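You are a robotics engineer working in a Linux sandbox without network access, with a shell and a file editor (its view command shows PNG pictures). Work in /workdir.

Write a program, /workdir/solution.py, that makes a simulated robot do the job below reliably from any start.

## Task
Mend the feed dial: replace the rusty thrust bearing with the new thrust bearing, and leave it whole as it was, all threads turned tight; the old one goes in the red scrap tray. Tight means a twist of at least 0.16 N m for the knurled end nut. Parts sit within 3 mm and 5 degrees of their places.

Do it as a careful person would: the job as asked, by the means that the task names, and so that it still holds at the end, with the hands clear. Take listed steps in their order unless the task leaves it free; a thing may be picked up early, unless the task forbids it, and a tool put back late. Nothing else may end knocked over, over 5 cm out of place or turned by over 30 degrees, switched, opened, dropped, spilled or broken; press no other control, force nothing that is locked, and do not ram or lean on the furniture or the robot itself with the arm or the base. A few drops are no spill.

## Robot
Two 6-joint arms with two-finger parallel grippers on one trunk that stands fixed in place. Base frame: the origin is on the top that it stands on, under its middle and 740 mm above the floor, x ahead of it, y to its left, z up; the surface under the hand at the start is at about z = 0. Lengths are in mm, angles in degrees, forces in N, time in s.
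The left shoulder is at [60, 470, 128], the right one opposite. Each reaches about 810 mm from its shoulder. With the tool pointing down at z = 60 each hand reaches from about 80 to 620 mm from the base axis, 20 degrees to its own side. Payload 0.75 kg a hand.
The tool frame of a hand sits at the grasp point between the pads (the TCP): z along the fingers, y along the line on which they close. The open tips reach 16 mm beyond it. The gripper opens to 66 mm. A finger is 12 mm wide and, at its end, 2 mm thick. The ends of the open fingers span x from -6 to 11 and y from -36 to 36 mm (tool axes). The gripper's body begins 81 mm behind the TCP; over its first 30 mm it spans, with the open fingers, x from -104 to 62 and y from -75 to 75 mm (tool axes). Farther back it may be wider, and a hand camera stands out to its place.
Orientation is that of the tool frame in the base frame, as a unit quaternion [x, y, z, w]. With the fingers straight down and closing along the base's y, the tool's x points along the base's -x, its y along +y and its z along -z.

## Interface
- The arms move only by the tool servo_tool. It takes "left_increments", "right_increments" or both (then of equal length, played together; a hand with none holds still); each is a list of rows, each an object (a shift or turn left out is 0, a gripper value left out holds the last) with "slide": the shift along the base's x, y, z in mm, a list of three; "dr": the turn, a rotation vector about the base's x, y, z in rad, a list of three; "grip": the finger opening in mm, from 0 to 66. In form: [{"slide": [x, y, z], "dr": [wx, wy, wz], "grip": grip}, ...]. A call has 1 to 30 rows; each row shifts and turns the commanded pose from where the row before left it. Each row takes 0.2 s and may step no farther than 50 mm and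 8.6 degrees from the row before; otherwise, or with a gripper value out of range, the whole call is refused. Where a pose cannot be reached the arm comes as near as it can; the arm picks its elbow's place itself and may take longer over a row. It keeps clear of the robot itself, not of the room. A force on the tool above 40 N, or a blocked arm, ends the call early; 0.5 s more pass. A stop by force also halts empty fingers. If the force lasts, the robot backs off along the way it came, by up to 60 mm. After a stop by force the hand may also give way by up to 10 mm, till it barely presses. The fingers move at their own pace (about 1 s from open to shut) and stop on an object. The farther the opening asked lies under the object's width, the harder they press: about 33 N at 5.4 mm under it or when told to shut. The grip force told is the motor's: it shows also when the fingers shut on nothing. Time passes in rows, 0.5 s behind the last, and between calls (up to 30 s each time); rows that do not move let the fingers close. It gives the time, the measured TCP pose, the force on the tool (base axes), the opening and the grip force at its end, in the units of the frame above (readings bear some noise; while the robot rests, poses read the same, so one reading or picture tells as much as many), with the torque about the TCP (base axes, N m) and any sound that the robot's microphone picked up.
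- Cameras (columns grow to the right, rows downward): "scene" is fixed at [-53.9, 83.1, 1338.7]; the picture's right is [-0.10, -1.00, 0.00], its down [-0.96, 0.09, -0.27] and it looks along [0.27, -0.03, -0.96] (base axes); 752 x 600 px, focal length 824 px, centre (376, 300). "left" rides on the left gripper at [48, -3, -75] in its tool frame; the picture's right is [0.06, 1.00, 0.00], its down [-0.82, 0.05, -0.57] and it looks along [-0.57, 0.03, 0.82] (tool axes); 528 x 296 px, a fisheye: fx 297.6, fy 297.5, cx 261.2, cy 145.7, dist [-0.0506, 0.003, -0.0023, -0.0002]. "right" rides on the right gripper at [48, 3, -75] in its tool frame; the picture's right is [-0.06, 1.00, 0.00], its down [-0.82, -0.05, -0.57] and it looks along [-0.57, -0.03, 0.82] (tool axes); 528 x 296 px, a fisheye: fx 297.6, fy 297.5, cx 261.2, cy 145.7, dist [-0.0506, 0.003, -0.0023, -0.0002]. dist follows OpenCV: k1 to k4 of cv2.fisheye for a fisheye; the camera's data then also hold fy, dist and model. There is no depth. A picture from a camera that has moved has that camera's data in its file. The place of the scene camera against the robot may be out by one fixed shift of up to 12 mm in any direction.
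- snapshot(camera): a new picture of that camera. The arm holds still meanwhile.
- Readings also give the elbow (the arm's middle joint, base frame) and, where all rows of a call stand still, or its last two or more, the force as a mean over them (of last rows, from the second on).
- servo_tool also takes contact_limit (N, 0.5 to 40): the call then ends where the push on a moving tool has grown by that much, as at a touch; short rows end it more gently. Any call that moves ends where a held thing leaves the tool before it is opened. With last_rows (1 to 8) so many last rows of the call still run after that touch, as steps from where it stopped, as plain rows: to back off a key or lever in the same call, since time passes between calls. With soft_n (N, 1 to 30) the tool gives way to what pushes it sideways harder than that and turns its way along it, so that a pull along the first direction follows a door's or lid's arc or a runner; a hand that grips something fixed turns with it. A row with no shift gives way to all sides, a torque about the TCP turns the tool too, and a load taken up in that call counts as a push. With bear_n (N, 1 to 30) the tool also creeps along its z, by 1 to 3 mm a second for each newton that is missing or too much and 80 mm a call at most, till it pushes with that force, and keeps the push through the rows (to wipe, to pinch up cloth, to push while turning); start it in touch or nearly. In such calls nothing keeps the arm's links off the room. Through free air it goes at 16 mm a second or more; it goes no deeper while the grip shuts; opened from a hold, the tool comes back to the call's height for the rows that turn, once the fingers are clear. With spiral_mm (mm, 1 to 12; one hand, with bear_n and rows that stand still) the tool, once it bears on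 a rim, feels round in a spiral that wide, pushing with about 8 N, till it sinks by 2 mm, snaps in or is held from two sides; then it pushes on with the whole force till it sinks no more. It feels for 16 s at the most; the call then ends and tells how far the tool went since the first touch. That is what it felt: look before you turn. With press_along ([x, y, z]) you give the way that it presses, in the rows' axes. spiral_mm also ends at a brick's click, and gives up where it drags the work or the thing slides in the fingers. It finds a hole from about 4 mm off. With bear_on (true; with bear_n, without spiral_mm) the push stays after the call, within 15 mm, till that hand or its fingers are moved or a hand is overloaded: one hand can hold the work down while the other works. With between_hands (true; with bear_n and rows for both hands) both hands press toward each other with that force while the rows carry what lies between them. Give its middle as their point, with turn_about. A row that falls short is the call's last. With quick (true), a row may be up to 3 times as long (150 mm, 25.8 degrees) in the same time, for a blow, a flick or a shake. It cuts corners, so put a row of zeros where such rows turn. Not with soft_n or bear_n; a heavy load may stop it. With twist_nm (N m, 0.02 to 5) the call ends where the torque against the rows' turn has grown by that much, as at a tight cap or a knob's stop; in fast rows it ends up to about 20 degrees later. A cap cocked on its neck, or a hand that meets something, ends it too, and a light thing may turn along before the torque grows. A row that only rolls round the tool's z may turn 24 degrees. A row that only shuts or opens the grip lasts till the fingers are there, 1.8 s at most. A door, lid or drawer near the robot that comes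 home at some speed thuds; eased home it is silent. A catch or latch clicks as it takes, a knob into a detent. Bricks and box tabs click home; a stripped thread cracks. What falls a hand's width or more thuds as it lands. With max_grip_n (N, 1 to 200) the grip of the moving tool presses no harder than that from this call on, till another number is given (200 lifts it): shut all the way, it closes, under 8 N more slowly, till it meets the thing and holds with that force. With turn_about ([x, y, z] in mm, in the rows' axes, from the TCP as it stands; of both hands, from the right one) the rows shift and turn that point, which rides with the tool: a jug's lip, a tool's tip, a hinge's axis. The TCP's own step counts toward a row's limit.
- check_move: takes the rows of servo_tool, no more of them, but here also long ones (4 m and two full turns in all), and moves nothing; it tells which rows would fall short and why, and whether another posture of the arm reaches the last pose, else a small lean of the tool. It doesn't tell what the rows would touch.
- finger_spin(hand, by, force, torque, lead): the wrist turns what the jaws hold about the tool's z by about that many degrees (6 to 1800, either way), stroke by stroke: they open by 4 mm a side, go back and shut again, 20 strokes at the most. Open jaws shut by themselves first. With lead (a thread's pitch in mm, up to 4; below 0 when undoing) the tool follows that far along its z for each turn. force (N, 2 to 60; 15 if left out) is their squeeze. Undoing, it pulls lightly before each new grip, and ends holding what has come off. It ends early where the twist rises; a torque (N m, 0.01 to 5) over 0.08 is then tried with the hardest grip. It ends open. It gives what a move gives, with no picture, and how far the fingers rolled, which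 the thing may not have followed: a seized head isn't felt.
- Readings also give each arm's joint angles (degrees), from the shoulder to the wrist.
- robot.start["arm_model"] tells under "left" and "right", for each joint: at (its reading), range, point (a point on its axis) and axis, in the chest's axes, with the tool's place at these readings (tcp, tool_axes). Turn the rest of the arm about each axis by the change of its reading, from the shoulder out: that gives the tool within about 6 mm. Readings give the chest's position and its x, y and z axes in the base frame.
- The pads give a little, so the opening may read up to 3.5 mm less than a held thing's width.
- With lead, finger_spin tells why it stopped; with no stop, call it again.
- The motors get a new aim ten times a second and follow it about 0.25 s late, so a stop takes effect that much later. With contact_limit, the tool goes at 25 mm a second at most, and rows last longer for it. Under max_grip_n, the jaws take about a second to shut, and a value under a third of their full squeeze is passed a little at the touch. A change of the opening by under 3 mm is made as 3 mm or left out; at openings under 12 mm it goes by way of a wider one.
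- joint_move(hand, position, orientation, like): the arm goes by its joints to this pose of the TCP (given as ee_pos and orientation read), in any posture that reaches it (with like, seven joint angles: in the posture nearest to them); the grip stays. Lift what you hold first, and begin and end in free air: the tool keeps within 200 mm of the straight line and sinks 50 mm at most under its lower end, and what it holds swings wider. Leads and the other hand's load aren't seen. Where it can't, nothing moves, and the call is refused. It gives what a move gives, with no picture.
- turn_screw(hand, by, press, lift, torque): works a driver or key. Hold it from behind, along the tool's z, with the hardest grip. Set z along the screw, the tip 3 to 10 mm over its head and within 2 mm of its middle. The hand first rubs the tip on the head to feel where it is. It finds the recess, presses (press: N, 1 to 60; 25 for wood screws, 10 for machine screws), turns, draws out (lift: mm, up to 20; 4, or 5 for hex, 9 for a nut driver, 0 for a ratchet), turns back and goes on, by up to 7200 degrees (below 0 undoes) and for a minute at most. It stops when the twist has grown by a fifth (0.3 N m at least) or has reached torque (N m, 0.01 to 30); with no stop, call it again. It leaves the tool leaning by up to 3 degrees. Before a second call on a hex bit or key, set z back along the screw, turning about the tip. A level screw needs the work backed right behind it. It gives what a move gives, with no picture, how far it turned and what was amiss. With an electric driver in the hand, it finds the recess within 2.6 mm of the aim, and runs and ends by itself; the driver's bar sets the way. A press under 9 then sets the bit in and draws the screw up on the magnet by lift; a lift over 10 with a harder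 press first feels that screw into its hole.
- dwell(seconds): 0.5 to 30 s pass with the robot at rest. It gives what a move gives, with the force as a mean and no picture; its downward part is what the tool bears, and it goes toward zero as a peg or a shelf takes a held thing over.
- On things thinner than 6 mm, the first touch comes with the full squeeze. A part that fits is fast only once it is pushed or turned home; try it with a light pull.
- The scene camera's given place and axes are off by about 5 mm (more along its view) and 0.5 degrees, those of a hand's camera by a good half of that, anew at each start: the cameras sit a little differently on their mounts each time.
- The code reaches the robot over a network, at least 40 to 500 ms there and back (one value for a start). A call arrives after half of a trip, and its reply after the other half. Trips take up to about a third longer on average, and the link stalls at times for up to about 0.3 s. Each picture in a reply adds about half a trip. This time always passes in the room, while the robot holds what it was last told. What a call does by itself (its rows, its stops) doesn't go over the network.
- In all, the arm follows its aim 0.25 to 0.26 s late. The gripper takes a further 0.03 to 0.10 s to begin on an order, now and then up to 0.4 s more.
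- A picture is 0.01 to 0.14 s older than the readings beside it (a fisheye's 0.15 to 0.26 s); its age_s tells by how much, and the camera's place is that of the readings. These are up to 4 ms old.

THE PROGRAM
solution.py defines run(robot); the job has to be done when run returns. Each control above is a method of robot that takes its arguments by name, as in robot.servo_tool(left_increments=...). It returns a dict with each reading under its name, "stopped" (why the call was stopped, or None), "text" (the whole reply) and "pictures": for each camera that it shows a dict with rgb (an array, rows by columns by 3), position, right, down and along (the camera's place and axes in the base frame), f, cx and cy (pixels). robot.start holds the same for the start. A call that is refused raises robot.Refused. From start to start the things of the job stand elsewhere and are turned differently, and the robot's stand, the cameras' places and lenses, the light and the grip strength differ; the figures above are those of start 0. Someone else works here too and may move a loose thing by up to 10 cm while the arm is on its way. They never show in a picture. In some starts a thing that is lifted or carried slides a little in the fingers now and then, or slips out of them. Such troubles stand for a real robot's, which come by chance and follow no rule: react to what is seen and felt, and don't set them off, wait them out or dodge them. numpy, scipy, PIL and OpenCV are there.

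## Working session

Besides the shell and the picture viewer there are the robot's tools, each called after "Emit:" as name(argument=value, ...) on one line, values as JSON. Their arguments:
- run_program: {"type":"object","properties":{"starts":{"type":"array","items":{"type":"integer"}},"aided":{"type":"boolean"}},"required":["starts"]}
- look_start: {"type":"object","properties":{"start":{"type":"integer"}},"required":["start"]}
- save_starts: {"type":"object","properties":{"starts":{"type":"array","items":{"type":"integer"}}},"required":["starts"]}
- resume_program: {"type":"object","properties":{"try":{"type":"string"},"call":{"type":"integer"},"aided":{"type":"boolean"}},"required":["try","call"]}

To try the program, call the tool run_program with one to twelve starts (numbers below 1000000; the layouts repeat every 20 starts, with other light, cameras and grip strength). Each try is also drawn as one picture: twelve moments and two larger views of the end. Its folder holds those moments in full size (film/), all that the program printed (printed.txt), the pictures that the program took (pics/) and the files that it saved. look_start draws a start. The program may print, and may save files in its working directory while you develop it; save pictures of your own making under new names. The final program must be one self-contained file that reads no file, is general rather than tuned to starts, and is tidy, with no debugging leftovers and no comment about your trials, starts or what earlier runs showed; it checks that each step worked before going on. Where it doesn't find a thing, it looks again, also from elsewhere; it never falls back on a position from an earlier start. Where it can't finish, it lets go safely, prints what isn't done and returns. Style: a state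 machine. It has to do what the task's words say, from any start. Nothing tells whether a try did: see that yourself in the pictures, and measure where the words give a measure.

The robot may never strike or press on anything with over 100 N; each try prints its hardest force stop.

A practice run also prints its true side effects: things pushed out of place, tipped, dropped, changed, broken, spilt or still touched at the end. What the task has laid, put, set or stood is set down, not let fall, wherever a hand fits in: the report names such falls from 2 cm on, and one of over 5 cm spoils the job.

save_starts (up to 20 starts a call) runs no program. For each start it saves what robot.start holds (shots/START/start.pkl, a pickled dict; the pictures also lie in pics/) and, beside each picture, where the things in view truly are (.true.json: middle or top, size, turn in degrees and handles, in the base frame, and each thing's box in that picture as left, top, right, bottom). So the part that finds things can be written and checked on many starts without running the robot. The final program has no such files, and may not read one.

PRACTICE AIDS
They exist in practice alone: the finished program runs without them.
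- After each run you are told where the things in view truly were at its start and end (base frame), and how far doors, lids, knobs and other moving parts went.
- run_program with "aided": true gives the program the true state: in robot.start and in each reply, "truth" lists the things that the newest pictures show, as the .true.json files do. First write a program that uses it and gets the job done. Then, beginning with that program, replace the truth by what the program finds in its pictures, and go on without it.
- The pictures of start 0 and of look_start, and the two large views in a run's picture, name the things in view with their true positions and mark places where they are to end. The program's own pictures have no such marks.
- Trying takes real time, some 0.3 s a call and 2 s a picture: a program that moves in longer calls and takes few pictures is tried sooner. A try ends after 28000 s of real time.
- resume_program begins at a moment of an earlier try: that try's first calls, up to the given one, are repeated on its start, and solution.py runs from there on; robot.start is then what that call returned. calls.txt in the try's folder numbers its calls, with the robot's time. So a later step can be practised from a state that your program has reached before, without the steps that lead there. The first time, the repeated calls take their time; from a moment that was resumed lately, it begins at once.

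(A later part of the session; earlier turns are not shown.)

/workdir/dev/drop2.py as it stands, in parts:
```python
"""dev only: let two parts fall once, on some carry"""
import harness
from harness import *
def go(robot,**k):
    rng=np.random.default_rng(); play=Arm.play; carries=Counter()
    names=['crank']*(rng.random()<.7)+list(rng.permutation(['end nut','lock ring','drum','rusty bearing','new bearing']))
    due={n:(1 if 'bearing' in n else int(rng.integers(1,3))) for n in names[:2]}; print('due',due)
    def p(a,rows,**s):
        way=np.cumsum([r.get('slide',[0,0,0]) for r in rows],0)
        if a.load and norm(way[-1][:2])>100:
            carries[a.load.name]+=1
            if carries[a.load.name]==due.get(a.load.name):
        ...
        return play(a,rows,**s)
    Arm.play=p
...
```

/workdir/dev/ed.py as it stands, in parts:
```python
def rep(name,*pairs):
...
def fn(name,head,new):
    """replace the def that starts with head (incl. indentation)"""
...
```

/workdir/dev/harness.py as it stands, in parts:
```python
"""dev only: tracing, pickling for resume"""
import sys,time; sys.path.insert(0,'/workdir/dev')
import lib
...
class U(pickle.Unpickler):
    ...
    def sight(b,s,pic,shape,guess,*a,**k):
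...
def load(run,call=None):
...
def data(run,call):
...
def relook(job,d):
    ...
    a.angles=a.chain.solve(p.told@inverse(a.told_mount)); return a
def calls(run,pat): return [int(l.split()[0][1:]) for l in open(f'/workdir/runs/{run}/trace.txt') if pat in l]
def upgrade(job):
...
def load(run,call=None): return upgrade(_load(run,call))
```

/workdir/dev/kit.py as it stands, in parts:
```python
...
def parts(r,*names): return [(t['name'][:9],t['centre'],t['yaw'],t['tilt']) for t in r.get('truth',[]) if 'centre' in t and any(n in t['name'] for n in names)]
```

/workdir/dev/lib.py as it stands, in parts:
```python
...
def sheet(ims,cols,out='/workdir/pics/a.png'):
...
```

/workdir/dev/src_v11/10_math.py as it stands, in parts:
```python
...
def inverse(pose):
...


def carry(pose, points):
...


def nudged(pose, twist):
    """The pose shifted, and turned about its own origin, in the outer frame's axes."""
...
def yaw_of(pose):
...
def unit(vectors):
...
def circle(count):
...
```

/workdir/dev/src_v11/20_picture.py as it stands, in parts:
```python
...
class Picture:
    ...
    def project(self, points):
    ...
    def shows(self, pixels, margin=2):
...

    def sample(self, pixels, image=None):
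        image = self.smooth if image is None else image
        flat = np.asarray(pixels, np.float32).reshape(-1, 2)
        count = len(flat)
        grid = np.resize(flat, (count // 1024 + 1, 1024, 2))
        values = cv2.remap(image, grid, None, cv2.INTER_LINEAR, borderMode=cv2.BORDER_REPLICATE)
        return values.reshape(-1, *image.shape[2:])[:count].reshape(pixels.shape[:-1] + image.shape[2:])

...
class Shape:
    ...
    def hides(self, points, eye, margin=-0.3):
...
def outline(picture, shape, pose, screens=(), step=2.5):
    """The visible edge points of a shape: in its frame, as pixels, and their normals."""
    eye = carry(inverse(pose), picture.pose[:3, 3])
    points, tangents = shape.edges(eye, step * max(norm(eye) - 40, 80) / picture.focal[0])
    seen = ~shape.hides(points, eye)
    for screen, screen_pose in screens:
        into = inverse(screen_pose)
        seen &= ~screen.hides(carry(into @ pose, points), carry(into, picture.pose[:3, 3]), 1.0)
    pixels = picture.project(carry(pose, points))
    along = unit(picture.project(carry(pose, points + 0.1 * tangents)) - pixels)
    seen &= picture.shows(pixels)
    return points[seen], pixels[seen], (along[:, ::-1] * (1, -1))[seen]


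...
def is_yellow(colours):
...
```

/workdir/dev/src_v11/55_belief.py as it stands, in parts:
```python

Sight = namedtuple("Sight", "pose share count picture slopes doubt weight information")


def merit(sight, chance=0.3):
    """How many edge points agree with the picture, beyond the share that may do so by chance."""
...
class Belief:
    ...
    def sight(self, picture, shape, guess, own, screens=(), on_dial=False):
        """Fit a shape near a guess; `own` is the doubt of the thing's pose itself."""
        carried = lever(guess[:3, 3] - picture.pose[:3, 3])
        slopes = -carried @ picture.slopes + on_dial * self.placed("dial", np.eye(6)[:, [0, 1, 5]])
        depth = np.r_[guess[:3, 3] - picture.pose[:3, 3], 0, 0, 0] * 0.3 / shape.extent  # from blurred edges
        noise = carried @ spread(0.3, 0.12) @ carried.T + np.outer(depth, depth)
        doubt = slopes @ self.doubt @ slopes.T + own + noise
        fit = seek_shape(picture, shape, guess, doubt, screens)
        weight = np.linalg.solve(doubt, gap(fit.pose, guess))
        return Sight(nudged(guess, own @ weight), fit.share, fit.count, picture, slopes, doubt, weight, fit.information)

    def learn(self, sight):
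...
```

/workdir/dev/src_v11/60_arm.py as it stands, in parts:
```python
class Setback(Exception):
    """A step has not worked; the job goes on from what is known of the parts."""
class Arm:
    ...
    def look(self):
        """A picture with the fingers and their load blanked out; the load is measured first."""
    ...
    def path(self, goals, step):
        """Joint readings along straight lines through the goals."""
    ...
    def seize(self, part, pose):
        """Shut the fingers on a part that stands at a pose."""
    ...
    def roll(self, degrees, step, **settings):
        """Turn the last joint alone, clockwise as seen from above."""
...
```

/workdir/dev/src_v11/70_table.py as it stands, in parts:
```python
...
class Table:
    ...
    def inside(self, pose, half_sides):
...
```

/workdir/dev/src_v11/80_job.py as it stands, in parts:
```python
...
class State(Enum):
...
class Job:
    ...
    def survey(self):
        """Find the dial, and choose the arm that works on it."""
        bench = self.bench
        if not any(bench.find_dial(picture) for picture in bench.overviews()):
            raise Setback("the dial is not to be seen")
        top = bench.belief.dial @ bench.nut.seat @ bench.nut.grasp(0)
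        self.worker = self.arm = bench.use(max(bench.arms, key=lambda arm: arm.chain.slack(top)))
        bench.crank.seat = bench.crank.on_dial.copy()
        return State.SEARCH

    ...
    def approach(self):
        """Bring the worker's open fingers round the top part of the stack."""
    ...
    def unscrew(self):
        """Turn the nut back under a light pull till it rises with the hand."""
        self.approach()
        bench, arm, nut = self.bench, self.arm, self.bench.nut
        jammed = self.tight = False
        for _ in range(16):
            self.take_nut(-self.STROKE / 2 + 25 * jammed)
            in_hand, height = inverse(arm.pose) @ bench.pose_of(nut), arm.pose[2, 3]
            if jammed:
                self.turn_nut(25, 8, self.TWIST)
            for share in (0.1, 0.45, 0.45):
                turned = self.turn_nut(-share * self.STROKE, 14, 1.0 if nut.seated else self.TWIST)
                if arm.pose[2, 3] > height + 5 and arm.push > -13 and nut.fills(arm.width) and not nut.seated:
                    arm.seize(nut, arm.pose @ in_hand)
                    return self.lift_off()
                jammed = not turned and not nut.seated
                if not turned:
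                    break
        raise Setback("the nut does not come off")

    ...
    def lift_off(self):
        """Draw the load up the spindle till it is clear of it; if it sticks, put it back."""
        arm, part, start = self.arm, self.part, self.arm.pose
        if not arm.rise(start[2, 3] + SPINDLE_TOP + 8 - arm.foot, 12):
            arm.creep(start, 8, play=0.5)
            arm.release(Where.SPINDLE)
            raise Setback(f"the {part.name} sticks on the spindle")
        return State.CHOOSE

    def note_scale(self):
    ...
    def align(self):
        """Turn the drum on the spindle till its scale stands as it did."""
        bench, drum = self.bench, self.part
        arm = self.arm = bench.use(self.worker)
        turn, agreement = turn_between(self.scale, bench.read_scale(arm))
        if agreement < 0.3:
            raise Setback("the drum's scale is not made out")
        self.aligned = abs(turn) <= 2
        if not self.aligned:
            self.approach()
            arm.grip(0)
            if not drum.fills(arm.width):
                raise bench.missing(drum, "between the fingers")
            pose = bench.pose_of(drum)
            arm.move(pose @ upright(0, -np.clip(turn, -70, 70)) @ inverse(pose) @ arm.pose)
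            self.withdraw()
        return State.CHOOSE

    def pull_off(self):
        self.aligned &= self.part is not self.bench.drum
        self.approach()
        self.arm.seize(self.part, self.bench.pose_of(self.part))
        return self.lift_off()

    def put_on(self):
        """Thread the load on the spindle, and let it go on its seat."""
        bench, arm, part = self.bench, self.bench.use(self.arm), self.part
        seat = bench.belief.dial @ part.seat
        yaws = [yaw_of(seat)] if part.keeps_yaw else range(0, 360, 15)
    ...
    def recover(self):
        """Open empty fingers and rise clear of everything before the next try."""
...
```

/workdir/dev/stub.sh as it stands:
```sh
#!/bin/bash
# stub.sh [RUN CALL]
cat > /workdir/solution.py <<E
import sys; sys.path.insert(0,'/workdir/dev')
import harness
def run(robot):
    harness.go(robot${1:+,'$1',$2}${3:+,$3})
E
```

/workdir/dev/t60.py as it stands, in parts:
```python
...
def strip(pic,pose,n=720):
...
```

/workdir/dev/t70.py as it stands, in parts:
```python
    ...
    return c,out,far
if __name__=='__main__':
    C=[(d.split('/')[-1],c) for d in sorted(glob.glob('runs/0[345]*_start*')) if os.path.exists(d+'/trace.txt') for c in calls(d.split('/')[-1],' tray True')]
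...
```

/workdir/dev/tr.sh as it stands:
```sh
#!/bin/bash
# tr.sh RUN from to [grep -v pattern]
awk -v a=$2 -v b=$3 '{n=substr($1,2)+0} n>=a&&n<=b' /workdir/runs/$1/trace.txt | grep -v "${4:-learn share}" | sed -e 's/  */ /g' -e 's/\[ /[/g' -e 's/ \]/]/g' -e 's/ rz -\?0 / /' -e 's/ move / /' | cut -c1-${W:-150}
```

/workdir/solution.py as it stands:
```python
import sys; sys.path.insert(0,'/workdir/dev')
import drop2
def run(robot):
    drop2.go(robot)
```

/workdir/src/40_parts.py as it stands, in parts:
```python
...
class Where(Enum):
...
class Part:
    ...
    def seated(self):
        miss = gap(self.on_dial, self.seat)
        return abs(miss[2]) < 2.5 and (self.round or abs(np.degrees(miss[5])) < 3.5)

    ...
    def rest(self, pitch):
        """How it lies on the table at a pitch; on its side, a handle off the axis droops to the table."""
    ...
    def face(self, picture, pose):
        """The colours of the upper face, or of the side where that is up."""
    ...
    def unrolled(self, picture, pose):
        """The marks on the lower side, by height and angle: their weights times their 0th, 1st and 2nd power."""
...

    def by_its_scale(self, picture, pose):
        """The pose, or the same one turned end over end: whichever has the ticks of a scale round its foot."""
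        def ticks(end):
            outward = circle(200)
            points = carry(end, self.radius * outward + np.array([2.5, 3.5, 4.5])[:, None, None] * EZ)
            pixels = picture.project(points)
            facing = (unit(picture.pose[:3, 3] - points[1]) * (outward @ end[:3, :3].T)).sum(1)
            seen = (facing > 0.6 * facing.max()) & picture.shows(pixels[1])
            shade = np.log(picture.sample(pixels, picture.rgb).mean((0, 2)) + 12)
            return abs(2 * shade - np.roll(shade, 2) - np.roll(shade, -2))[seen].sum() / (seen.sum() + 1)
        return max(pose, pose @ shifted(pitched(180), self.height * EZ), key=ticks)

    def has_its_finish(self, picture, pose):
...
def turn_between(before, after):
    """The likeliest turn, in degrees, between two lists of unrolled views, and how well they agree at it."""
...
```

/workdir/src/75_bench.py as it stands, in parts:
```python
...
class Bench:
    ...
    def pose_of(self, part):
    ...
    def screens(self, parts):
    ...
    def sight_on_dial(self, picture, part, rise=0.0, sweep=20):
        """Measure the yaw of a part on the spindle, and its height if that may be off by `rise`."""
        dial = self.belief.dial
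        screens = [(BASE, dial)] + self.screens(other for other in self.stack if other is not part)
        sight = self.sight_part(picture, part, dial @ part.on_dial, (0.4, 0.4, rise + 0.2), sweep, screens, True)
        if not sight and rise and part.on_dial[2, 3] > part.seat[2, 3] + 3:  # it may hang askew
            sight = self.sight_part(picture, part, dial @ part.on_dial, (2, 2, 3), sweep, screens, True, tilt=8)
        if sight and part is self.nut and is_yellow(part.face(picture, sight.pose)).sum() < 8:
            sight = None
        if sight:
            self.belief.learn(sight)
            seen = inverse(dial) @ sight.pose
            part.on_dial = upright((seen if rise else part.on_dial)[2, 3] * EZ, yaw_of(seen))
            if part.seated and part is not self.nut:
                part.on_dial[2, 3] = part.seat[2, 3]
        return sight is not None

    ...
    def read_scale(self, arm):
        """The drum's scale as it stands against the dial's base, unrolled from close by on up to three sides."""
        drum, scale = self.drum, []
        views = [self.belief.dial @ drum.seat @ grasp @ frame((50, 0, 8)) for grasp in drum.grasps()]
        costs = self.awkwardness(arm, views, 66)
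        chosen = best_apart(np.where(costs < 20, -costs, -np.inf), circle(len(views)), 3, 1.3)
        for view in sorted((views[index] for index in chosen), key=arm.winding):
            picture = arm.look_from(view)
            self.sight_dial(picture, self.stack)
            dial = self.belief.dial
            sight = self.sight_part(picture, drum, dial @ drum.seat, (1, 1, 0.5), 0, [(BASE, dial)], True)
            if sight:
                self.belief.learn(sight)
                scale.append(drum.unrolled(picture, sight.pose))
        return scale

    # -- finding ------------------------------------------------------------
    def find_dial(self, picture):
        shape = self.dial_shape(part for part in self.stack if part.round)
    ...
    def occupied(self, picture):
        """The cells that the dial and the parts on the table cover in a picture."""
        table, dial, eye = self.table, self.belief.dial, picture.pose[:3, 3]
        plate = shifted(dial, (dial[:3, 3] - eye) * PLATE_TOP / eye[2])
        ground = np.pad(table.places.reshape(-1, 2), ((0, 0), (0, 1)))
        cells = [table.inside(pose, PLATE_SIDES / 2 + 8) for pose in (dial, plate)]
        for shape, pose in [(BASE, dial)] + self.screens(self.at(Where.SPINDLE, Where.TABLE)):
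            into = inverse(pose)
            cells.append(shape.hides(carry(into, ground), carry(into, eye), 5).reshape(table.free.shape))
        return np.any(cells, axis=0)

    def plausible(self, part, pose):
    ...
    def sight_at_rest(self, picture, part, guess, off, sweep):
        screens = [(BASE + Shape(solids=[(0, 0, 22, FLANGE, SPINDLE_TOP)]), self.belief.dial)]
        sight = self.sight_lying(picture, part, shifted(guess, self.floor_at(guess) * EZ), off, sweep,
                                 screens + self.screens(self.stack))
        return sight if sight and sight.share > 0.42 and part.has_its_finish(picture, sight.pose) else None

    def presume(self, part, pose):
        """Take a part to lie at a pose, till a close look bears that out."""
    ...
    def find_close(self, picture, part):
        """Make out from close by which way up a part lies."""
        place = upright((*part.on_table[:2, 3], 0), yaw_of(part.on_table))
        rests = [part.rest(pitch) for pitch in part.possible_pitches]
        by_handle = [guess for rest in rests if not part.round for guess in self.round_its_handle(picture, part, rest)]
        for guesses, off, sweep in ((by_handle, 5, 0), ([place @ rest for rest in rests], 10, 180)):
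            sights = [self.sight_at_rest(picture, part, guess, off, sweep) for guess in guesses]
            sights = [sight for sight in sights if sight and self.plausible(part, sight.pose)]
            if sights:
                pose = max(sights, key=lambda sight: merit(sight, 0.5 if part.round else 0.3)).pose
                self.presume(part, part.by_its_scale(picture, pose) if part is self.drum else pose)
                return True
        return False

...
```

```bash
cd /workdir && python - <<'E'
import sys; sys.path.insert(0,'dev')
from ed import *
rep('20','''    seen = ~shape.hides(points, eye)
    for screen, screen_pose in screens:
        into = inverse(screen_pose)
        seen &= ~screen.hides(carry(into @ pose, points), carry(into, picture.pose[:3, 3]), 1.0)
''','''    seen = ~shape.hides(points, eye) & picture.sees_past(screens, carry(pose, points), 1.0)
''','''    def sample(self, pixels, image=None):''','''    def sees_past(self, screens, points, margin):
        """Which points are behind none of some things, each given as (shape, pose)."""
        seen = np.ones(len(points), bool)
        for shape, pose in screens:
            seen &= ~shape.hides(carry(inverse(pose), points), carry(inverse(pose), self.pose[:3, 3]), margin)
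        return seen

    def sample(self, pixels, image=None):''')
fn('40','by_its_scale','''    def upside_down(self, picture, pose, screens=()):
        """Whether the ticks of the scale are round the end that the pose takes for the top."""
        outward, band = circle(200), np.array([2.5, 3.5, 4.5])
        points = carry(pose, self.radius * outward + np.array([band, self.height - band])[..., None, None] * EZ)
        facing = (unit(picture.pose[:3, 3] - points.mean((0, 1))) * (outward @ pose[:3, :3].T)).sum(1)
        seen = facing > 0.6 * facing.max()
        for rim in points[:, 1]:
            seen &= picture.shows(picture.project(rim)) & picture.sees_past(screens, rim, 4.0)
        shade = np.log(picture.sample(picture.project(points), picture.rgb).mean((1, 3)) + 12)
        foot, top = abs(2 * shade - np.roll(shade, 2, 1) - np.roll(shade, -2, 1))[:, seen].sum(1)
        return top > foot
''')
rep('40',"        return abs(miss[2]) < 2.5 and (self.round","        return not self.pitch and abs(miss[2]) < 2.5 and (self.round")
rep('75','''                self.presume(part, part.by_its_scale(picture, pose) if part is self.drum else pose)
''','''                others = self.screens(other for other in self.at(Where.SPINDLE, Where.TABLE) if other is not part)
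                if part is self.drum and part.upside_down(picture, pose, [(BASE, self.belief.dial), *others]):
                    pose = pose @ part.rest(180)
                self.presume(part, pose)
''','''        drum, scale = self.drum, []
''','''        drum, scale, upside_down = self.drum, [], 0
''','''                scale.append(drum.unrolled(picture, sight.pose))
        return scale
''','''                scale.append(drum.unrolled(picture, sight.pose))
                upside_down += drum.upside_down(picture, sight.pose)
        drum.pitch = 180 if upside_down > len(scale) / 2 else 0
        return scale
''','''        cells = [table.inside(pose, PLATE_SIDES / 2 + 8) for pose in (dial, plate)]
        for shape, pose in [(BASE, dial)] + self.screens(self.at(Where.SPINDLE, Where.TABLE)):
            into = inverse(pose)
            cells.append(shape.hides(carry(into, ground), carry(into, eye), 5).reshape(table.free.shape))
        return np.any(cells, axis=0)
''','''        seen = picture.sees_past([(BASE, dial), *self.screens(self.at(Where.SPINDLE, Where.TABLE))], ground, 5.0)
        under, behind = (table.inside(pose, PLATE_SIDES / 2 + 8) for pose in (dial, plate))
        return under | behind | ~seen.reshape(table.free.shape)
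''')
rep('80','''        turn, agreement = turn_between(self.scale, bench.read_scale(arm))
''','''        turn, agreement = turn_between(self.scale, bench.read_scale(arm))
        if drum.pitch:
            raise Setback("the drum is upside down")
''')
fn('80','pull_off','''    def pull_off(self):
        """Take the top part off the spindle."""
        part = self.part
        self.aligned &= part is not self.bench.drum
        self.approach()
        self.arm.seize(part, self.bench.pose_of(part))
        self.lift_off()
        part.in_hand = part.gripped = part.in_hand @ part.rest(part.pitch)  # it may have sat upside down
        return State.CHOOSE
''')
rep('80','''            raise Setback(f"the {part.name} sticks on the spindle")
        return State.CHOOSE
''','''            raise Setback(f"the {part.name} sticks on the spindle")
''','''                    return self.lift_off()
''','''                    self.lift_off()
                    return State.CHOOSE
''')
fn('80','finish','''    def report(self):
        """Print what is not done, if anything."""
        bench = self.bench
        undone = [f"the {part.name} is not on its seat" for part in bench.parts[1:]
                  if not (part in bench.stack and part.seated)]
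        undone += ["the rusty bearing is not in the tray"] * (bench.old.where is not Where.TRAY)
        undone += ["the drum's scale is not known to stand as it did"] * (not self.aligned)
        undone += ["the nut is not known to be tight"] * (not self.tight)
        print("Not done: " + "; ".join(undone) if undone else
              "The feed dial has its new bearing, the nut is tight, and the old bearing is in the tray.")

    def finish(self):
        for arm in self.bench.arms:
            arm.rest()
        self.report()
        return State.DONE
''')
rep('80','''        bench = self.bench
        undone = [f"the {part.name} is not on the spindle" for part in bench.parts[1:] if part not in bench.stack]
        undone += ["the rusty bearing is not in the tray"] * (bench.old.where is not Where.TRAY)
        print("Not done: " + "; ".join(undone + ["the nut is not known to be tight"] * (not self.tight)))
        self.recover()
        for self.arm in bench.arms:
''','''        self.report()
        self.recover()
        for self.arm in self.bench.arms:
''')
E
cat > dev/t72.py <<'E'
"""offline: which way up the drum lies"""
import sys,re,os; sys.path.insert(0,'/workdir/dev')
from harness import *
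from multiprocessing import Pool
cv2.setNumThreads(1)
def one(c):
    run,call=c
    try: job=load(run,call-1); b=job.bench; d=data(run,call); a=relook(job,d); a.width=66; a.load=None; pic=a.look()
    except Exception as e: return ''
    p=job.part; r=b.find_close(pic,p)
    tru=[l for l in open(f'/workdir/runs/{run}/trace.txt') if l.startswith(f'#{call} ') and 'close' in l][0]
    was=re.sub(r'\[.*?\]','',tru.split(p.name)[1].strip())
    return f"{run}#{call} {r} {p.pitch} {yaw_of(p.on_table):.0f} | was {was}"
if __name__=='__main__':
    C=[(d.split('/')[-1],c) for d in sorted(glob.glob('runs/0[45]*_start*')) if os.path.exists(d+'/trace.txt') for c in calls(d.split('/')[-1],'close drum True')[:4]]
    for l in Pool(3).imap(one,C):
        if l: print(l)
E
python dev/t72.py
```

```text
042_start304#280 True 0 1 | was True TABLE pitch 0  1 (, -90.0, 0)
042_start304#283 True 0 1 | was True TABLE pitch 0  1 (, -90.0, 0)
042_start305#305 True 0 12 | was True TABLE pitch 0  12 None
042_start305#308 True 0 12 | was True TABLE pitch 0  12 None
042_start310#410 True 180 -9 | was True TABLE pitch 180  -9 None
042_start310#413 True 180 -9 | was True TABLE pitch 180  -9 None
042_start311#272 True 0 7 | was True TABLE pitch 0  7 None
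042_start311#275 True 0 7 | was True TABLE pitch 0  7 None
042_start319#298 True 0 -3 | was True TABLE pitch 0  -3 (, -2.0, 0)
042_start319#301 True 0 -3 | was True TABLE pitch 0  -3 (, -2.0, 0)
043_start304#696 True 0 135 | was True TABLE pitch 0  135 (, 42.0, 0)
043_start304#699 True 0 135 | was True TABLE pitch 0  135 (, 42.0, 0)
047_start307#535 True 0 -20 | was True TABLE pitch 0  -20 (, -107.0, 0)
047_start307#538 True 0 -20 | was True TABLE pitch 0  -20 (, -107.0, 0)
050_start301#287 True 0 0 | was True TABLE pitch 0  0 (, -90.0, 0)
050_start301#290 True 0 0 | was True TABLE pitch 0  0 (, -90.0, 0)
050_start303#244 True 0 -0 | was True TABLE pitch 90  61 (, -92.0, 15)
050_start303#359 True 0 -0 | was True TABLE pitch 90  -111 (, -92.0, 15)
050_start303#362 True 0 -0 | was True TABLE pitch 90  -156 (, -92.0, 15)
050_start303#429 True 0 -0 | was True TABLE pitch 90  -169 (, -92.0, 15)
050_start314#439 True 0 35 | was True TABLE pitch 0  35 (, -56.0, 0)
050_start314#442 True 0 35 | was True TABLE pitch 0  35 (, -56.0, 0)
050_start316#249 True 0 0 | was True TABLE pitch 0  0 (, -89.0, 0)
050_start316#252 True 0 0 | was True TABLE pitch 0  0 (, -89.0, 0)
052_start336#461 True 0 20 | was True TABLE pitch 0  20 (, -71.0, 0)
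052_start336#464 True 0 20 | was True TABLE pitch 0  20 (, -71.0, 0)
054_start303#426 True 0 -0 | was True TABLE pitch 0  -0 (, -133.0, 0)
054_start303#429 True 0 -0 | was True TABLE pitch 0  -0 (, -133.0, 0)
054_start306#270 True 0 -0 | was True TABLE pitch 0  -0 None
054_start306#273 True 0 -0 | was True TABLE pitch 0  -0 None
054_start307#429 True 0 14 | was True TABLE pitch 0  14 (, -29.0, 22)
054_start307#432 True 0 14 | was True TABLE pitch 0  14 (, -29.0, 22)
054_start313#253 True 0 13 | was True TABLE pitch 0  13 (, -145.0, 0)
054_start313#256 True 0 13 | was True TABLE pitch 0  13 (, -145.0, 0)
```

```bash
cd /workdir && cat > dev/t73.py <<'E'
import sys,re,os; sys.path.insert(0,'/workdir/dev')
from harness import *
ims=[]
for call in (270,273):
    run='054_start306'; job=load(run,call-1); b=job.bench; d=data(run,call); a=relook(job,d); a.width=66; a.load=None; picture=a.look()
    self=job.part; b.find_close(picture,self); pose=self.on_table
    screens=b.screens(o for o in b.at(Where.SPINDLE,Where.TABLE) if o is not self)
    outward, band = circle(200), np.array([2.5, 3.5, 4.5])
    points = carry(pose, self.radius * outward + np.array([band, self.height - band])[..., None, None] * EZ)
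    facing = (unit(picture.pose[:3, 3] - points.mean((0, 1))) * (outward @ pose[:3, :3].T)).sum(1)
    seen = facing > 0.6 * facing.max()
    for rim in points[:, 1]: seen &= picture.shows(picture.project(rim)) & picture.sees_past(screens, rim, 4.0)
    shade = np.log(picture.sample(picture.project(points), picture.rgb).mean((1, 3)) + 12)
    e=abs(2 * shade - np.roll(shade, 2, 1) - np.roll(shade, -2, 1))[:, seen]; print(seen.sum(),e.sum(1),np.median(e,1),self.height,[(o.name,o.on_table[:2,3].round()) for o in b.at(Where.TABLE)])
    im=cv2.resize(d['rgb'],None,fx=4,fy=4,interpolation=cv2.INTER_CUBIC)
    for p in picture.project(points[:,1][:,seen]).reshape(-1,2): cv2.circle(im,tuple((p*4+2).astype(int)),1,(255,0,0),-1)
    ims.append(im[200:760,700:1500])
sheet(ims,2)
E
python dev/t73.py
```

```text
47 [9.18 0.2 ] [0.17 0.  ] 22 [('new bearing', array([377.,  38.])), ('drum', array([ 272., -124.])), ('lock ring', array([ 231., -103.])), ('crank', array([ 360., -264.])), ('end nut', array([ 275., -179.]))]
37 [2.52 0.99] [0.06 0.02] 22 [('new bearing', array([377.,  38.])), ('drum', array([ 272., -123.])), ('lock ring', array([ 231., -103.])), ('crank', array([ 360., -264.])), ('end nut', array([ 275., -179.]))]
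```

View /workdir/pics/a.png

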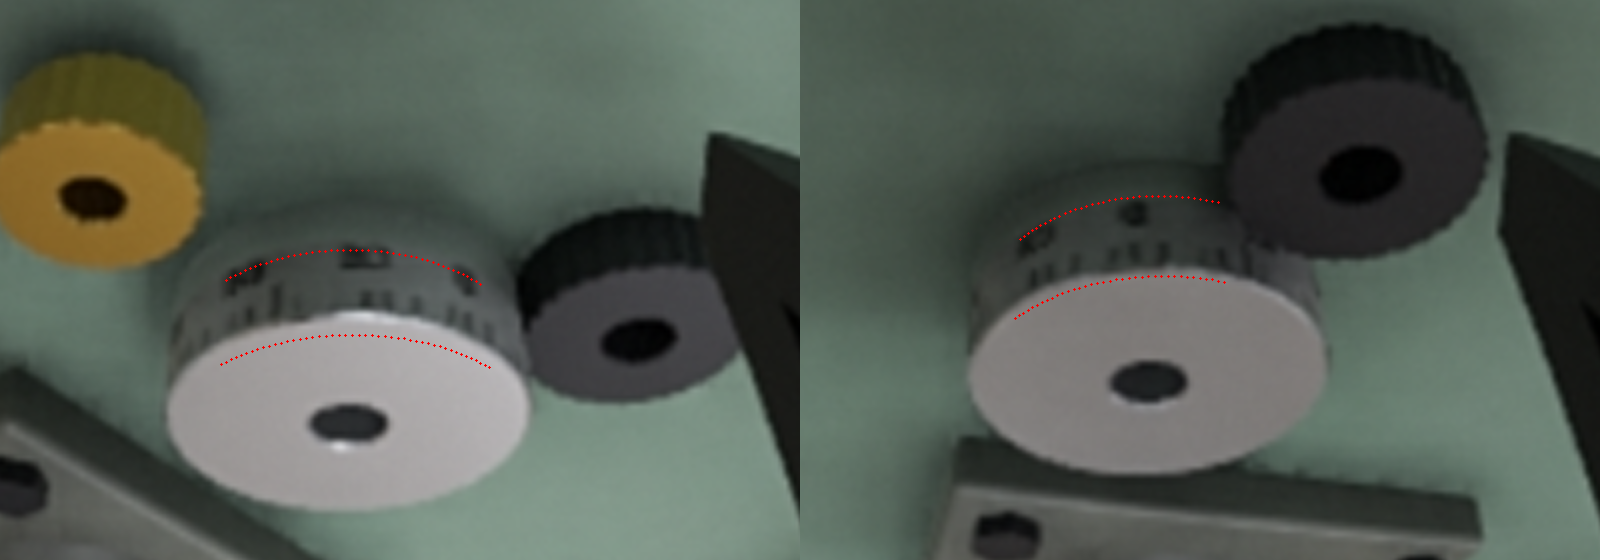

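```bash
cd /workdir && python - <<'E'
import sys; sys.path.insert(0,'dev')
from ed import *
rep('55','''Sight = namedtuple("Sight", "pose share count picture slopes doubt weight information")
''','''class Sight(namedtuple("Sight", "pose apparent share count picture slopes doubt weight information")):
    """A thing made out: where it likely is, where it appears from the uncorrected camera, and how well it fits."""
''','''        return Sight(nudged(guess, own @ weight), fit.share, fit.count, picture, slopes, doubt, weight, fit.information)
''','''        return Sight(nudged(guess, own @ weight), fit.pose, fit.share, fit.count,
                     picture, slopes, doubt, weight, fit.information)
''')
rep('75',"is_yellow(part.face(picture, sight.pose))","is_yellow(part.face(picture, sight.apparent))",
"part.has_its_finish(picture, sight.pose)","part.has_its_finish(picture, sight.apparent)",
'''                pose = max(sights, key=lambda sight: merit(sight, 0.5 if part.round else 0.3)).pose
''','''                best = max(sights, key=lambda sight: merit(sight, 0.5 if part.round else 0.3))
''','''                if part is self.drum and part.upside_down(picture, pose, [(BASE, self.belief.dial), *others]):
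                    pose = pose @ part.rest(180)
                self.presume(part, pose)
''','''                turned_over = part is self.drum and part.upside_down(picture, best.apparent, others)
                self.presume(part, best.pose @ part.rest(180 * turned_over))
''')
E
python dev/t72.py | awk '{ if ($3!=$10) print "DIFF",$0; else n++ } END {print n,"same"}'; python dev/t66.py | cut -c1-100 | sed -e 's/ | .*//'; python dev/t65.py | tail -1; ls dev/t*.py | tr '\n' ' '; grep -l "shots" dev/t*.py | tr '\n' ' '
```

```text
DIFF 050_start303#244 True 0 -0 | was True TABLE pitch 90  61 (, -92.0, 15)
DIFF 050_start303#359 True 0 -0 | was True TABLE pitch 90  -111 (, -92.0, 15)
DIFF 050_start303#362 True 0 -0 | was True TABLE pitch 90  -156 (, -92.0, 15)
DIFF 050_start303#429 True 0 -0 | was True TABLE pitch 90  -169 (, -92.0, 15)
DIFF 054_start306#270 True 180 -0 | was True TABLE pitch 0  -0 None
DIFF 054_start306#273 True 180 -0 | was True TABLE pitch 0  -0 None
28 same
('050_start300', 639) crank False pitch 0 -0 mid [ 405. -152.   27.] 49s
('050_start300', 642) crank True pitch 90 133 mid [ 410. -105.   14.] 15s
('050_start300', 645) crank True pitch 90 134 mid [ 409. -106.   14.] 17s
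('050_start300', 648) crank True pitch 90 132 mid [ 408. -105.   14.] 30s
('050_start300', 906) crank True pitch 90 132 mid [ 407. -107.   14.] 17s
('050_start300', 909) crank True pitch 90 135 mid [ 408. -106.   14.] 18s
('050_start303', 244) drum True pitch 0 -0 mid [ 306. -110.   11.] 9s
('050_start303', 247) drum True pitch 0 -0 mid [ 305. -111.   11.] 9s
('050_start303', 250) drum True pitch 0 -0 mid [ 306. -110.   11.] 9s
('050_start303', 253) drum True pitch 0 -0 mid [ 305. -111.   11.] 8s
('050_start303', 359) drum True pitch 0 -0 mid [ 306. -112.   11.] 9s
('050_start303', 362) drum True pitch 0 -0 mid [ 306. -112.   11.] 9s
('045_start311', 329) rusty bearing True pitch 0 28 mid [206. -28.   6.] 7s
('045_start311', 332) rusty bearing True pitch 0 28 mid [206. -29.   6.] 7s
('045_start311', 335) rusty bearing True pitch 90 -54 mid [208. -33.  17.] 6s
('045_start311', 338) rusty bearing True pitch 0 28 mid [205. -28.   6.] 7s
('045_start311', 407) rusty bearing True pitch 90 128 mid [408. 163.  21.] 7s
('045_start311', 480) rusty bearing True pitch 90 86 mid [274. 332.  17.] 6s
('045_start311', 534) rusty bearing True pitch 90 -112 mid [425. 209.  17.] 7s
48 with true 29 false 37 false first 6
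dev/t1.py dev/t10.py dev/t11.py dev/t2.py dev/t3.py dev/t30.py dev/t31.py dev/t32.py dev/t33.py dev/t34.py dev/t35.py dev/t4.py dev/t40.py dev/t41.py dev/t42.py dev/t43.py dev/t44.py dev/t45.py dev/t46.py dev/t47.py dev/t48.py dev/t49.py dev/t5.py dev/t50.py dev/t51.py dev/t52.py dev/t53.py dev/t54.py dev/t55.py dev/t56.py dev/t6.py dev/t60.py dev/t61.py dev/t62.py dev/t63.py dev/t64.py dev/t65.py dev/t66.py dev/t67.py dev/t68.py dev/t69.py dev/t7.py dev/t70.py dev/t71.py dev/t72.py dev/t73.py dev/t8.py dev/t9.py dev/topple.py dev/t43.py dev/t54.py dev/t6.py dev/t7.py dev/t8.py 
```

```bash
cd /workdir && grep "==== ALIGN" runs/054_start306/trace.txt; head -3 dev/t54.py; dev/stub.sh 054_start306 $(grep "==== ALIGN" runs/054_start306/trace.txt | head -1 | awk '{print substr($1,2)}'); cat solution.py | tail -1; W=140 dev/tr.sh 054_start307 429 503 "learn share\|creep\|settle\|POOR drum\|travel" | head -40; W=130 dev/tr.sh 054_start307 788 916 "learn share\|creep\|settle\|POOR\|travel\|RECOVER\|grip"
```

```text
#504 ==== ALIGN drum t 727.7
#535 ==== ALIGN drum t 777.4
import sys; sys.path.insert(0,'/workdir/dev')
from harness import *
for d in sorted(glob.glob('/workdir/shots/*'),key=lambda d:int(d.split('/')[-1]))[int(sys.argv[1])::2]:
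    harness.go(robot,'054_start306',504)
#429 close drum True TABLE pitch 0 [298.49 -282.31 0.] 14 ([298.0, -278.0, 20.0], -29.0, 22)
#432 close drum True TABLE pitch 0 [297.22 -279.45 0.] 14 ([298.0, -278.0, 20.0], -29.0, 22)
#432 ==== PICK_UP drum t 665.9
#433 r grip pick_up 1 [0 0 0] -> [286.5 -366.5 64.8] yaw 80 lean 20.2 F [0.8, -0.8, 5.5] tw -0.14 w 65.6 
#436 on table drum True pitch 0 [296.75 -281.8 0.] 13.7 ([298.0, -278.0, 20.0], -29.0, 22)
#439 on table drum True pitch 0 [296.42 -281.6 0.] 13.7 ([298.0, -278.0, 20.0], -29.0, 22)
#442 on table drum True pitch 0 [295.86 -281.49 0.] 13.7 ([298.0, -278.0, 20.0], -29.0, 22)
#445 r grip seize 1 [0 0 0] -> [294.6 -279. 23.5] yaw 104 lean 0.2 F [-4.2, -2.6, 3.4] tw -0.07 w 55.4 
#446 r pick_up 3 [0.6 1.4 37.2] -> [293.9 -280.7 51.4] yaw 104 lean 0.7 F [1.7, 0.8, -8.4] tw 0.02 w 55.4 
#446 ==== PUT_ON drum t 696.4
#449 load drum in hand [2.63 -0.02 23.5] tilt [0.22 0.07] at [272.81 -82.54 180.46] yaw -0.0 true ([271.0, -80.0, 201.0], -42.0, 22)
#449 loosen right sight_dial
#452 load drum in hand [2.67 1.63 23.6] tilt [0.22 0.07] at [368.84 -82.91 180.93] yaw 0.2 true ([369.0, -80.0, 202.0], -42.0, 21)
#460 load drum in hand [2.67 1.63 23.6] tilt [0.22 0.07] at [321.58 -83.88 156.7] yaw -0.1 true ([322.0, -81.0, 178.0], -42.0, 21)
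#460 loosen right sight_dial
#477 r feel_for_hole put_on 1 [-1.3 0.9 6.3] -> [320.4 -80. 146.6] yaw 91 lean 0.2 F [-8.7, -2.8, -1.0] tw 0.01 w 54.1 
#478 note None ['the right tool went since the first touch: [1.6, 0.9, -0.9]']
#478 r feel_for_hole put_on 3 [0 0 0] -> [321.7 -78.9 145.7] yaw 90 lean 0.8 F [-3.3, 2.0, 14.1] tw -0.03 w 54.1 {'bear_n': 5, 'spiral_mm': 
#478 loosen right distrust
#478 !!!! Setback('the drum does not go down the spindle')
#478 ==== RECOVER drum t 749.9
#483 ==== PUT_ON drum t 756.8
#486 load drum in hand [2.67 1.63 23.6] tilt [0.22 0.07] at [283.91 -164.68 186.46] yaw -24.5 true ([284.0, -161.0, 210.0], -69.0, 15)
#486 POOR BASE 0.13 n 16 [-4.58 2.85 0.42 0.31 0.45 0.27]
#486 loosen right sight_dial
#486 POOR BASE 0.18 n 15 [-8.82 4.19 0.11 0.42 0.9 0.48]
#489 load drum in hand [2.67 1.63 23.6] tilt [0.22 0.07] at [242.39 -82.49 184.84] yaw -89.7 true ([241.0, -79.0, 207.0], -134.0, 15)
#489 POOR BASE 0.00 n 0 [0. 0. 0. 0. 0. 0.]
#489 loosen right sight_dial
#489 POOR BASE 0.00 n 0 [0. 0. 0. 0. 0. 0.]
#492 load drum in hand [2.67 1.63 23.6] tilt [0.22 0.07] at [371.39 -133.24 184.03] yaw 45.6 true ([372.0, -129.0, 208.0], 1.0, 15)
#492 POOR BASE 0.00 n 0 [0. 0. 0. 0. 0. 0.]
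#492 loosen right sight_dial
#492 POOR BASE 0.00 n 0 [0. 0. 0. 0. 0. 0.]
#495 load drum in hand [2.67 1.63 23.6] tilt [0.22 0.07] at [226.3 -149.16 185.81] yaw -54.8 true ([226.0, -146.0, 209.0], -99.0, 15)
#495 POOR BASE 0.54 n 33 [-1.78 -0.65 -0.98 -0.11 0.22 0.02]
#495 loosen right sight_dial
#495 POOR BASE 0.54 n 33 [-2.02 -0.73 -0.8 -0.09 0.26 -0.]
#498 load drum in hand [2.67 1.63 23.6] tilt [0.22 0.07] at [342.2 -193.92 186.85] yaw 10.8 true ([343.0, -190.0, 211.0], -34.0, 15)
#498 loosen right sight_dial
#788 ==== IDENTIFY end nut t 1329.1
#791 close end nut True TABLE pitch 90 [4.32 -52.79 13.7] -125 ([-1.0, -58.0, 14.0], -33.0, 90)
#794 close end nut True TABLE pitch 180 [3.48 -62.36 18.] -125 ([-1.0, -58.0, 14.0], -33.0, 90)
#797 close end nut True TABLE pitch 90 [5.26 -52.3 13.7] -124 ([-1.0, -58.0, 14.0], -33.0, 90)
#797 ==== PICK_UP end nut t 1360.9
#801 on table end nut True pitch 90 [4.55 -49.94 13.7] -122.6 ([-1.0, -58.0, 14.0], -33.0, 90)
#806 on table end nut True pitch 90 [4.24 -50.65 13.7] -121.7 ([-1.0, -58.0, 14.0], -33.0, 90)
#807 note None ["right hand out of reach, approached as far as the arm can: row 1 (row 1: the arm would meet the robot's body; sho
#807 !!!! Setback('the fingers do not get round the end nut')
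#821 ==== PICK_UP end nut t 1403.0
#825 on table end nut True pitch 90 [2.35 -53.8 13.7] -122.6 ([-1.0, -58.0, 14.0], -33.0, 90)
#827 note None ["right hand out of reach, approached as far as the arm can: row 1 (row 1: the arm would meet the robot's body; sho
#829 !!!! Setback('the fingers do not get round the end nut')
#840 ==== PICK_UP end nut t 1434.3
#844 on table end nut True pitch 90 [3.13 -52.07 13.7] -121.7 ([-1.0, -58.0, 14.0], -33.0, 90)
#853 on table end nut True pitch 90 [3.41 -52.16 13.7] -121.4 ([-1.0, -58.0, 14.0], -33.0, 90)
#854 note None ["right hand out of reach, approached as far as the arm can: row 1 (row 1: the arm would meet the robot's body; sho
#854 !!!! Setback('the fingers do not get round the end nut')
#866 ==== PICK_UP end nut t 1473.2
#870 on table end nut True pitch 90 [2.51 -53.69 13.7] -123.0 ([-1.0, -58.0, 14.0], -33.0, 90)
#872 note None ["right hand out of reach, approached as far as the arm can: row 1 (row 1: the arm would meet the robot's body; sho
#873 !!!! Setback('the fingers do not get round the end nut')
#886 ==== PICK_UP end nut t 1505.5
#890 on table end nut True pitch 90 [2.7 -53.01 13.7] -122.5 ([-1.0, -58.0, 14.0], -33.0, 90)
#894 on table end nut True pitch 90 [2.68 -53.21 13.7] -121.3 ([-1.0, -58.0, 14.0], -33.0, 90)
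#895 note None ["right hand out of reach, approached as far as the arm can: row 3 (row 3: the arm would meet the robot's body; sho
#897 note None ["right hand out of reach, approached as far as the arm can: row 3 (row 3: the arm would meet the robot's body; sho
#898 note None ["right hand out of reach, approached as far as the arm can: row 1 (row 1: the arm would meet the robot's body; sho
#900 note None ["right hand out of reach, approached as far as the arm can: row 1 (row 1: the arm would meet the robot's body; sho
#901 note None ["right hand out of reach, approached as far as the arm can: row 2 (row 2: the arm would meet the robot's body; sho
#902 note None ["right hand out of reach, approached as far as the arm can: row 1 (row 1: the arm would meet the robot's body; sho
#903 note None ["right hand out of reach, approached as far as the arm can: row 1 (row 1: the arm would meet the robot's body; sho
#904 note None ["right hand out of reach, approached as far as the arm can: row 1 (row 1: the arm would meet the robot's body; sho
#905 note None ["right hand out of reach, approached as far as the arm can: row 1 (row 1: the arm would meet the robot's body; sho
#906 note None ["right hand out of reach, approached as far as the arm can: row 1 (row 1: the arm would meet the robot's body; sho
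#907 note None ["right hand out of reach, approached as far as the arm can: row 1 (row 1: the arm would meet the robot's body; sho
#908 on table end nut True pitch 90 [2.72 -53.2 13.7] -121.7 ([-1.0, -58.0, 14.0], -33.0, 90)
#909 note None ["right hand out of reach, approached as far as the arm can: row 1 (row 1: the arm would meet the robot's body; sho
#910 note None ["right hand out of reach, approached as far as the arm can: row 1 (row 1: the arm would meet the robot's body; sho
#911 note None ["right hand out of reach, approached as far as the arm can: row 1 (row 1: the arm would meet the robot's body; sho
#912 note None ["right hand out of reach, approached as far as the arm can: row 1 (row 1: the arm would meet the robot's body; sho
#913 note None ["right hand out of reach, approached as far as the arm can: row 1 (row 1: the arm would meet the robot's body; sho
#914 note None ["right hand out of reach, approached as far as the arm can: row 1 (row 1: the arm would meet the robot's body; sho
#916 note None ["right hand out of reach, approached as far as the arm can: row 1 (row 1: the arm would meet the robot's body; sho
#916 r pick_up 3 [-0.7 0.3 38.] -> [-8. -76.8 25.] yaw 59 lean 45.4 F [-0.4, 0.4, -7.0] tw -0.26 w 26.5 
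#916 ==== PARK end nut t 1542.2
```

```bash
cd /workdir && cat solution.py && ls && ls dev && ls tries 2>/dev/null | tail -20
```

```text
import sys; sys.path.insert(0,'/workdir/dev')
import harness
def run(robot):
    harness.go(robot,'054_start306',504)
dev
pics
runs
shots
solution.py
src
start0
__pycache__
an1.py
ba.py
ba2.py
build.py
cal.pkl
cal1.py
cal2.py
dial0.py
drop.py
drop2.py
ed.py
exp.py
f1.py
f2.py
fallback.py
fing.py
fr1.py
fr2.py
fr3.py
g.pkl
g2.pkl
geo0.py
harness.py
kin.py
kit.py
lib.py
mont.py
names.py
nutput.py
plot.py
shares.py
solution_034.py
solution_038.py
solution_039.py
solution_040.py
solution_051.py
src_v1
src_v10
src_v11
src_v2
src_v3
src_v4
src_v5
src_v6
src_v7
src_v8
src_v9
stub.sh
sum.py
t1.py
t10.py
t11.py
t2.py
t3.py
t30.py
t31.py
t32.py
t33.py
t34.py
t35.py
t4.py
t40.py
t41.py
t42.py
t43.py
t44.py
t45.py
t46.py
t47.py
t48.py
t49.py
t5.py
t50.py
t51.py
t52.py
t53.py
t54.py
t55.py
t56.py
t6.py
t60.py
t61.py
t62.py
t63.py
t64.py
t65.py
t66.py
t67.py
t68.py
t69.py
t7.py
t70.py
t71.py
t72.py
t73.py
t8.py
t9.py
topple.py
tr.sh
vote.py
xp.py
zoom.py
```

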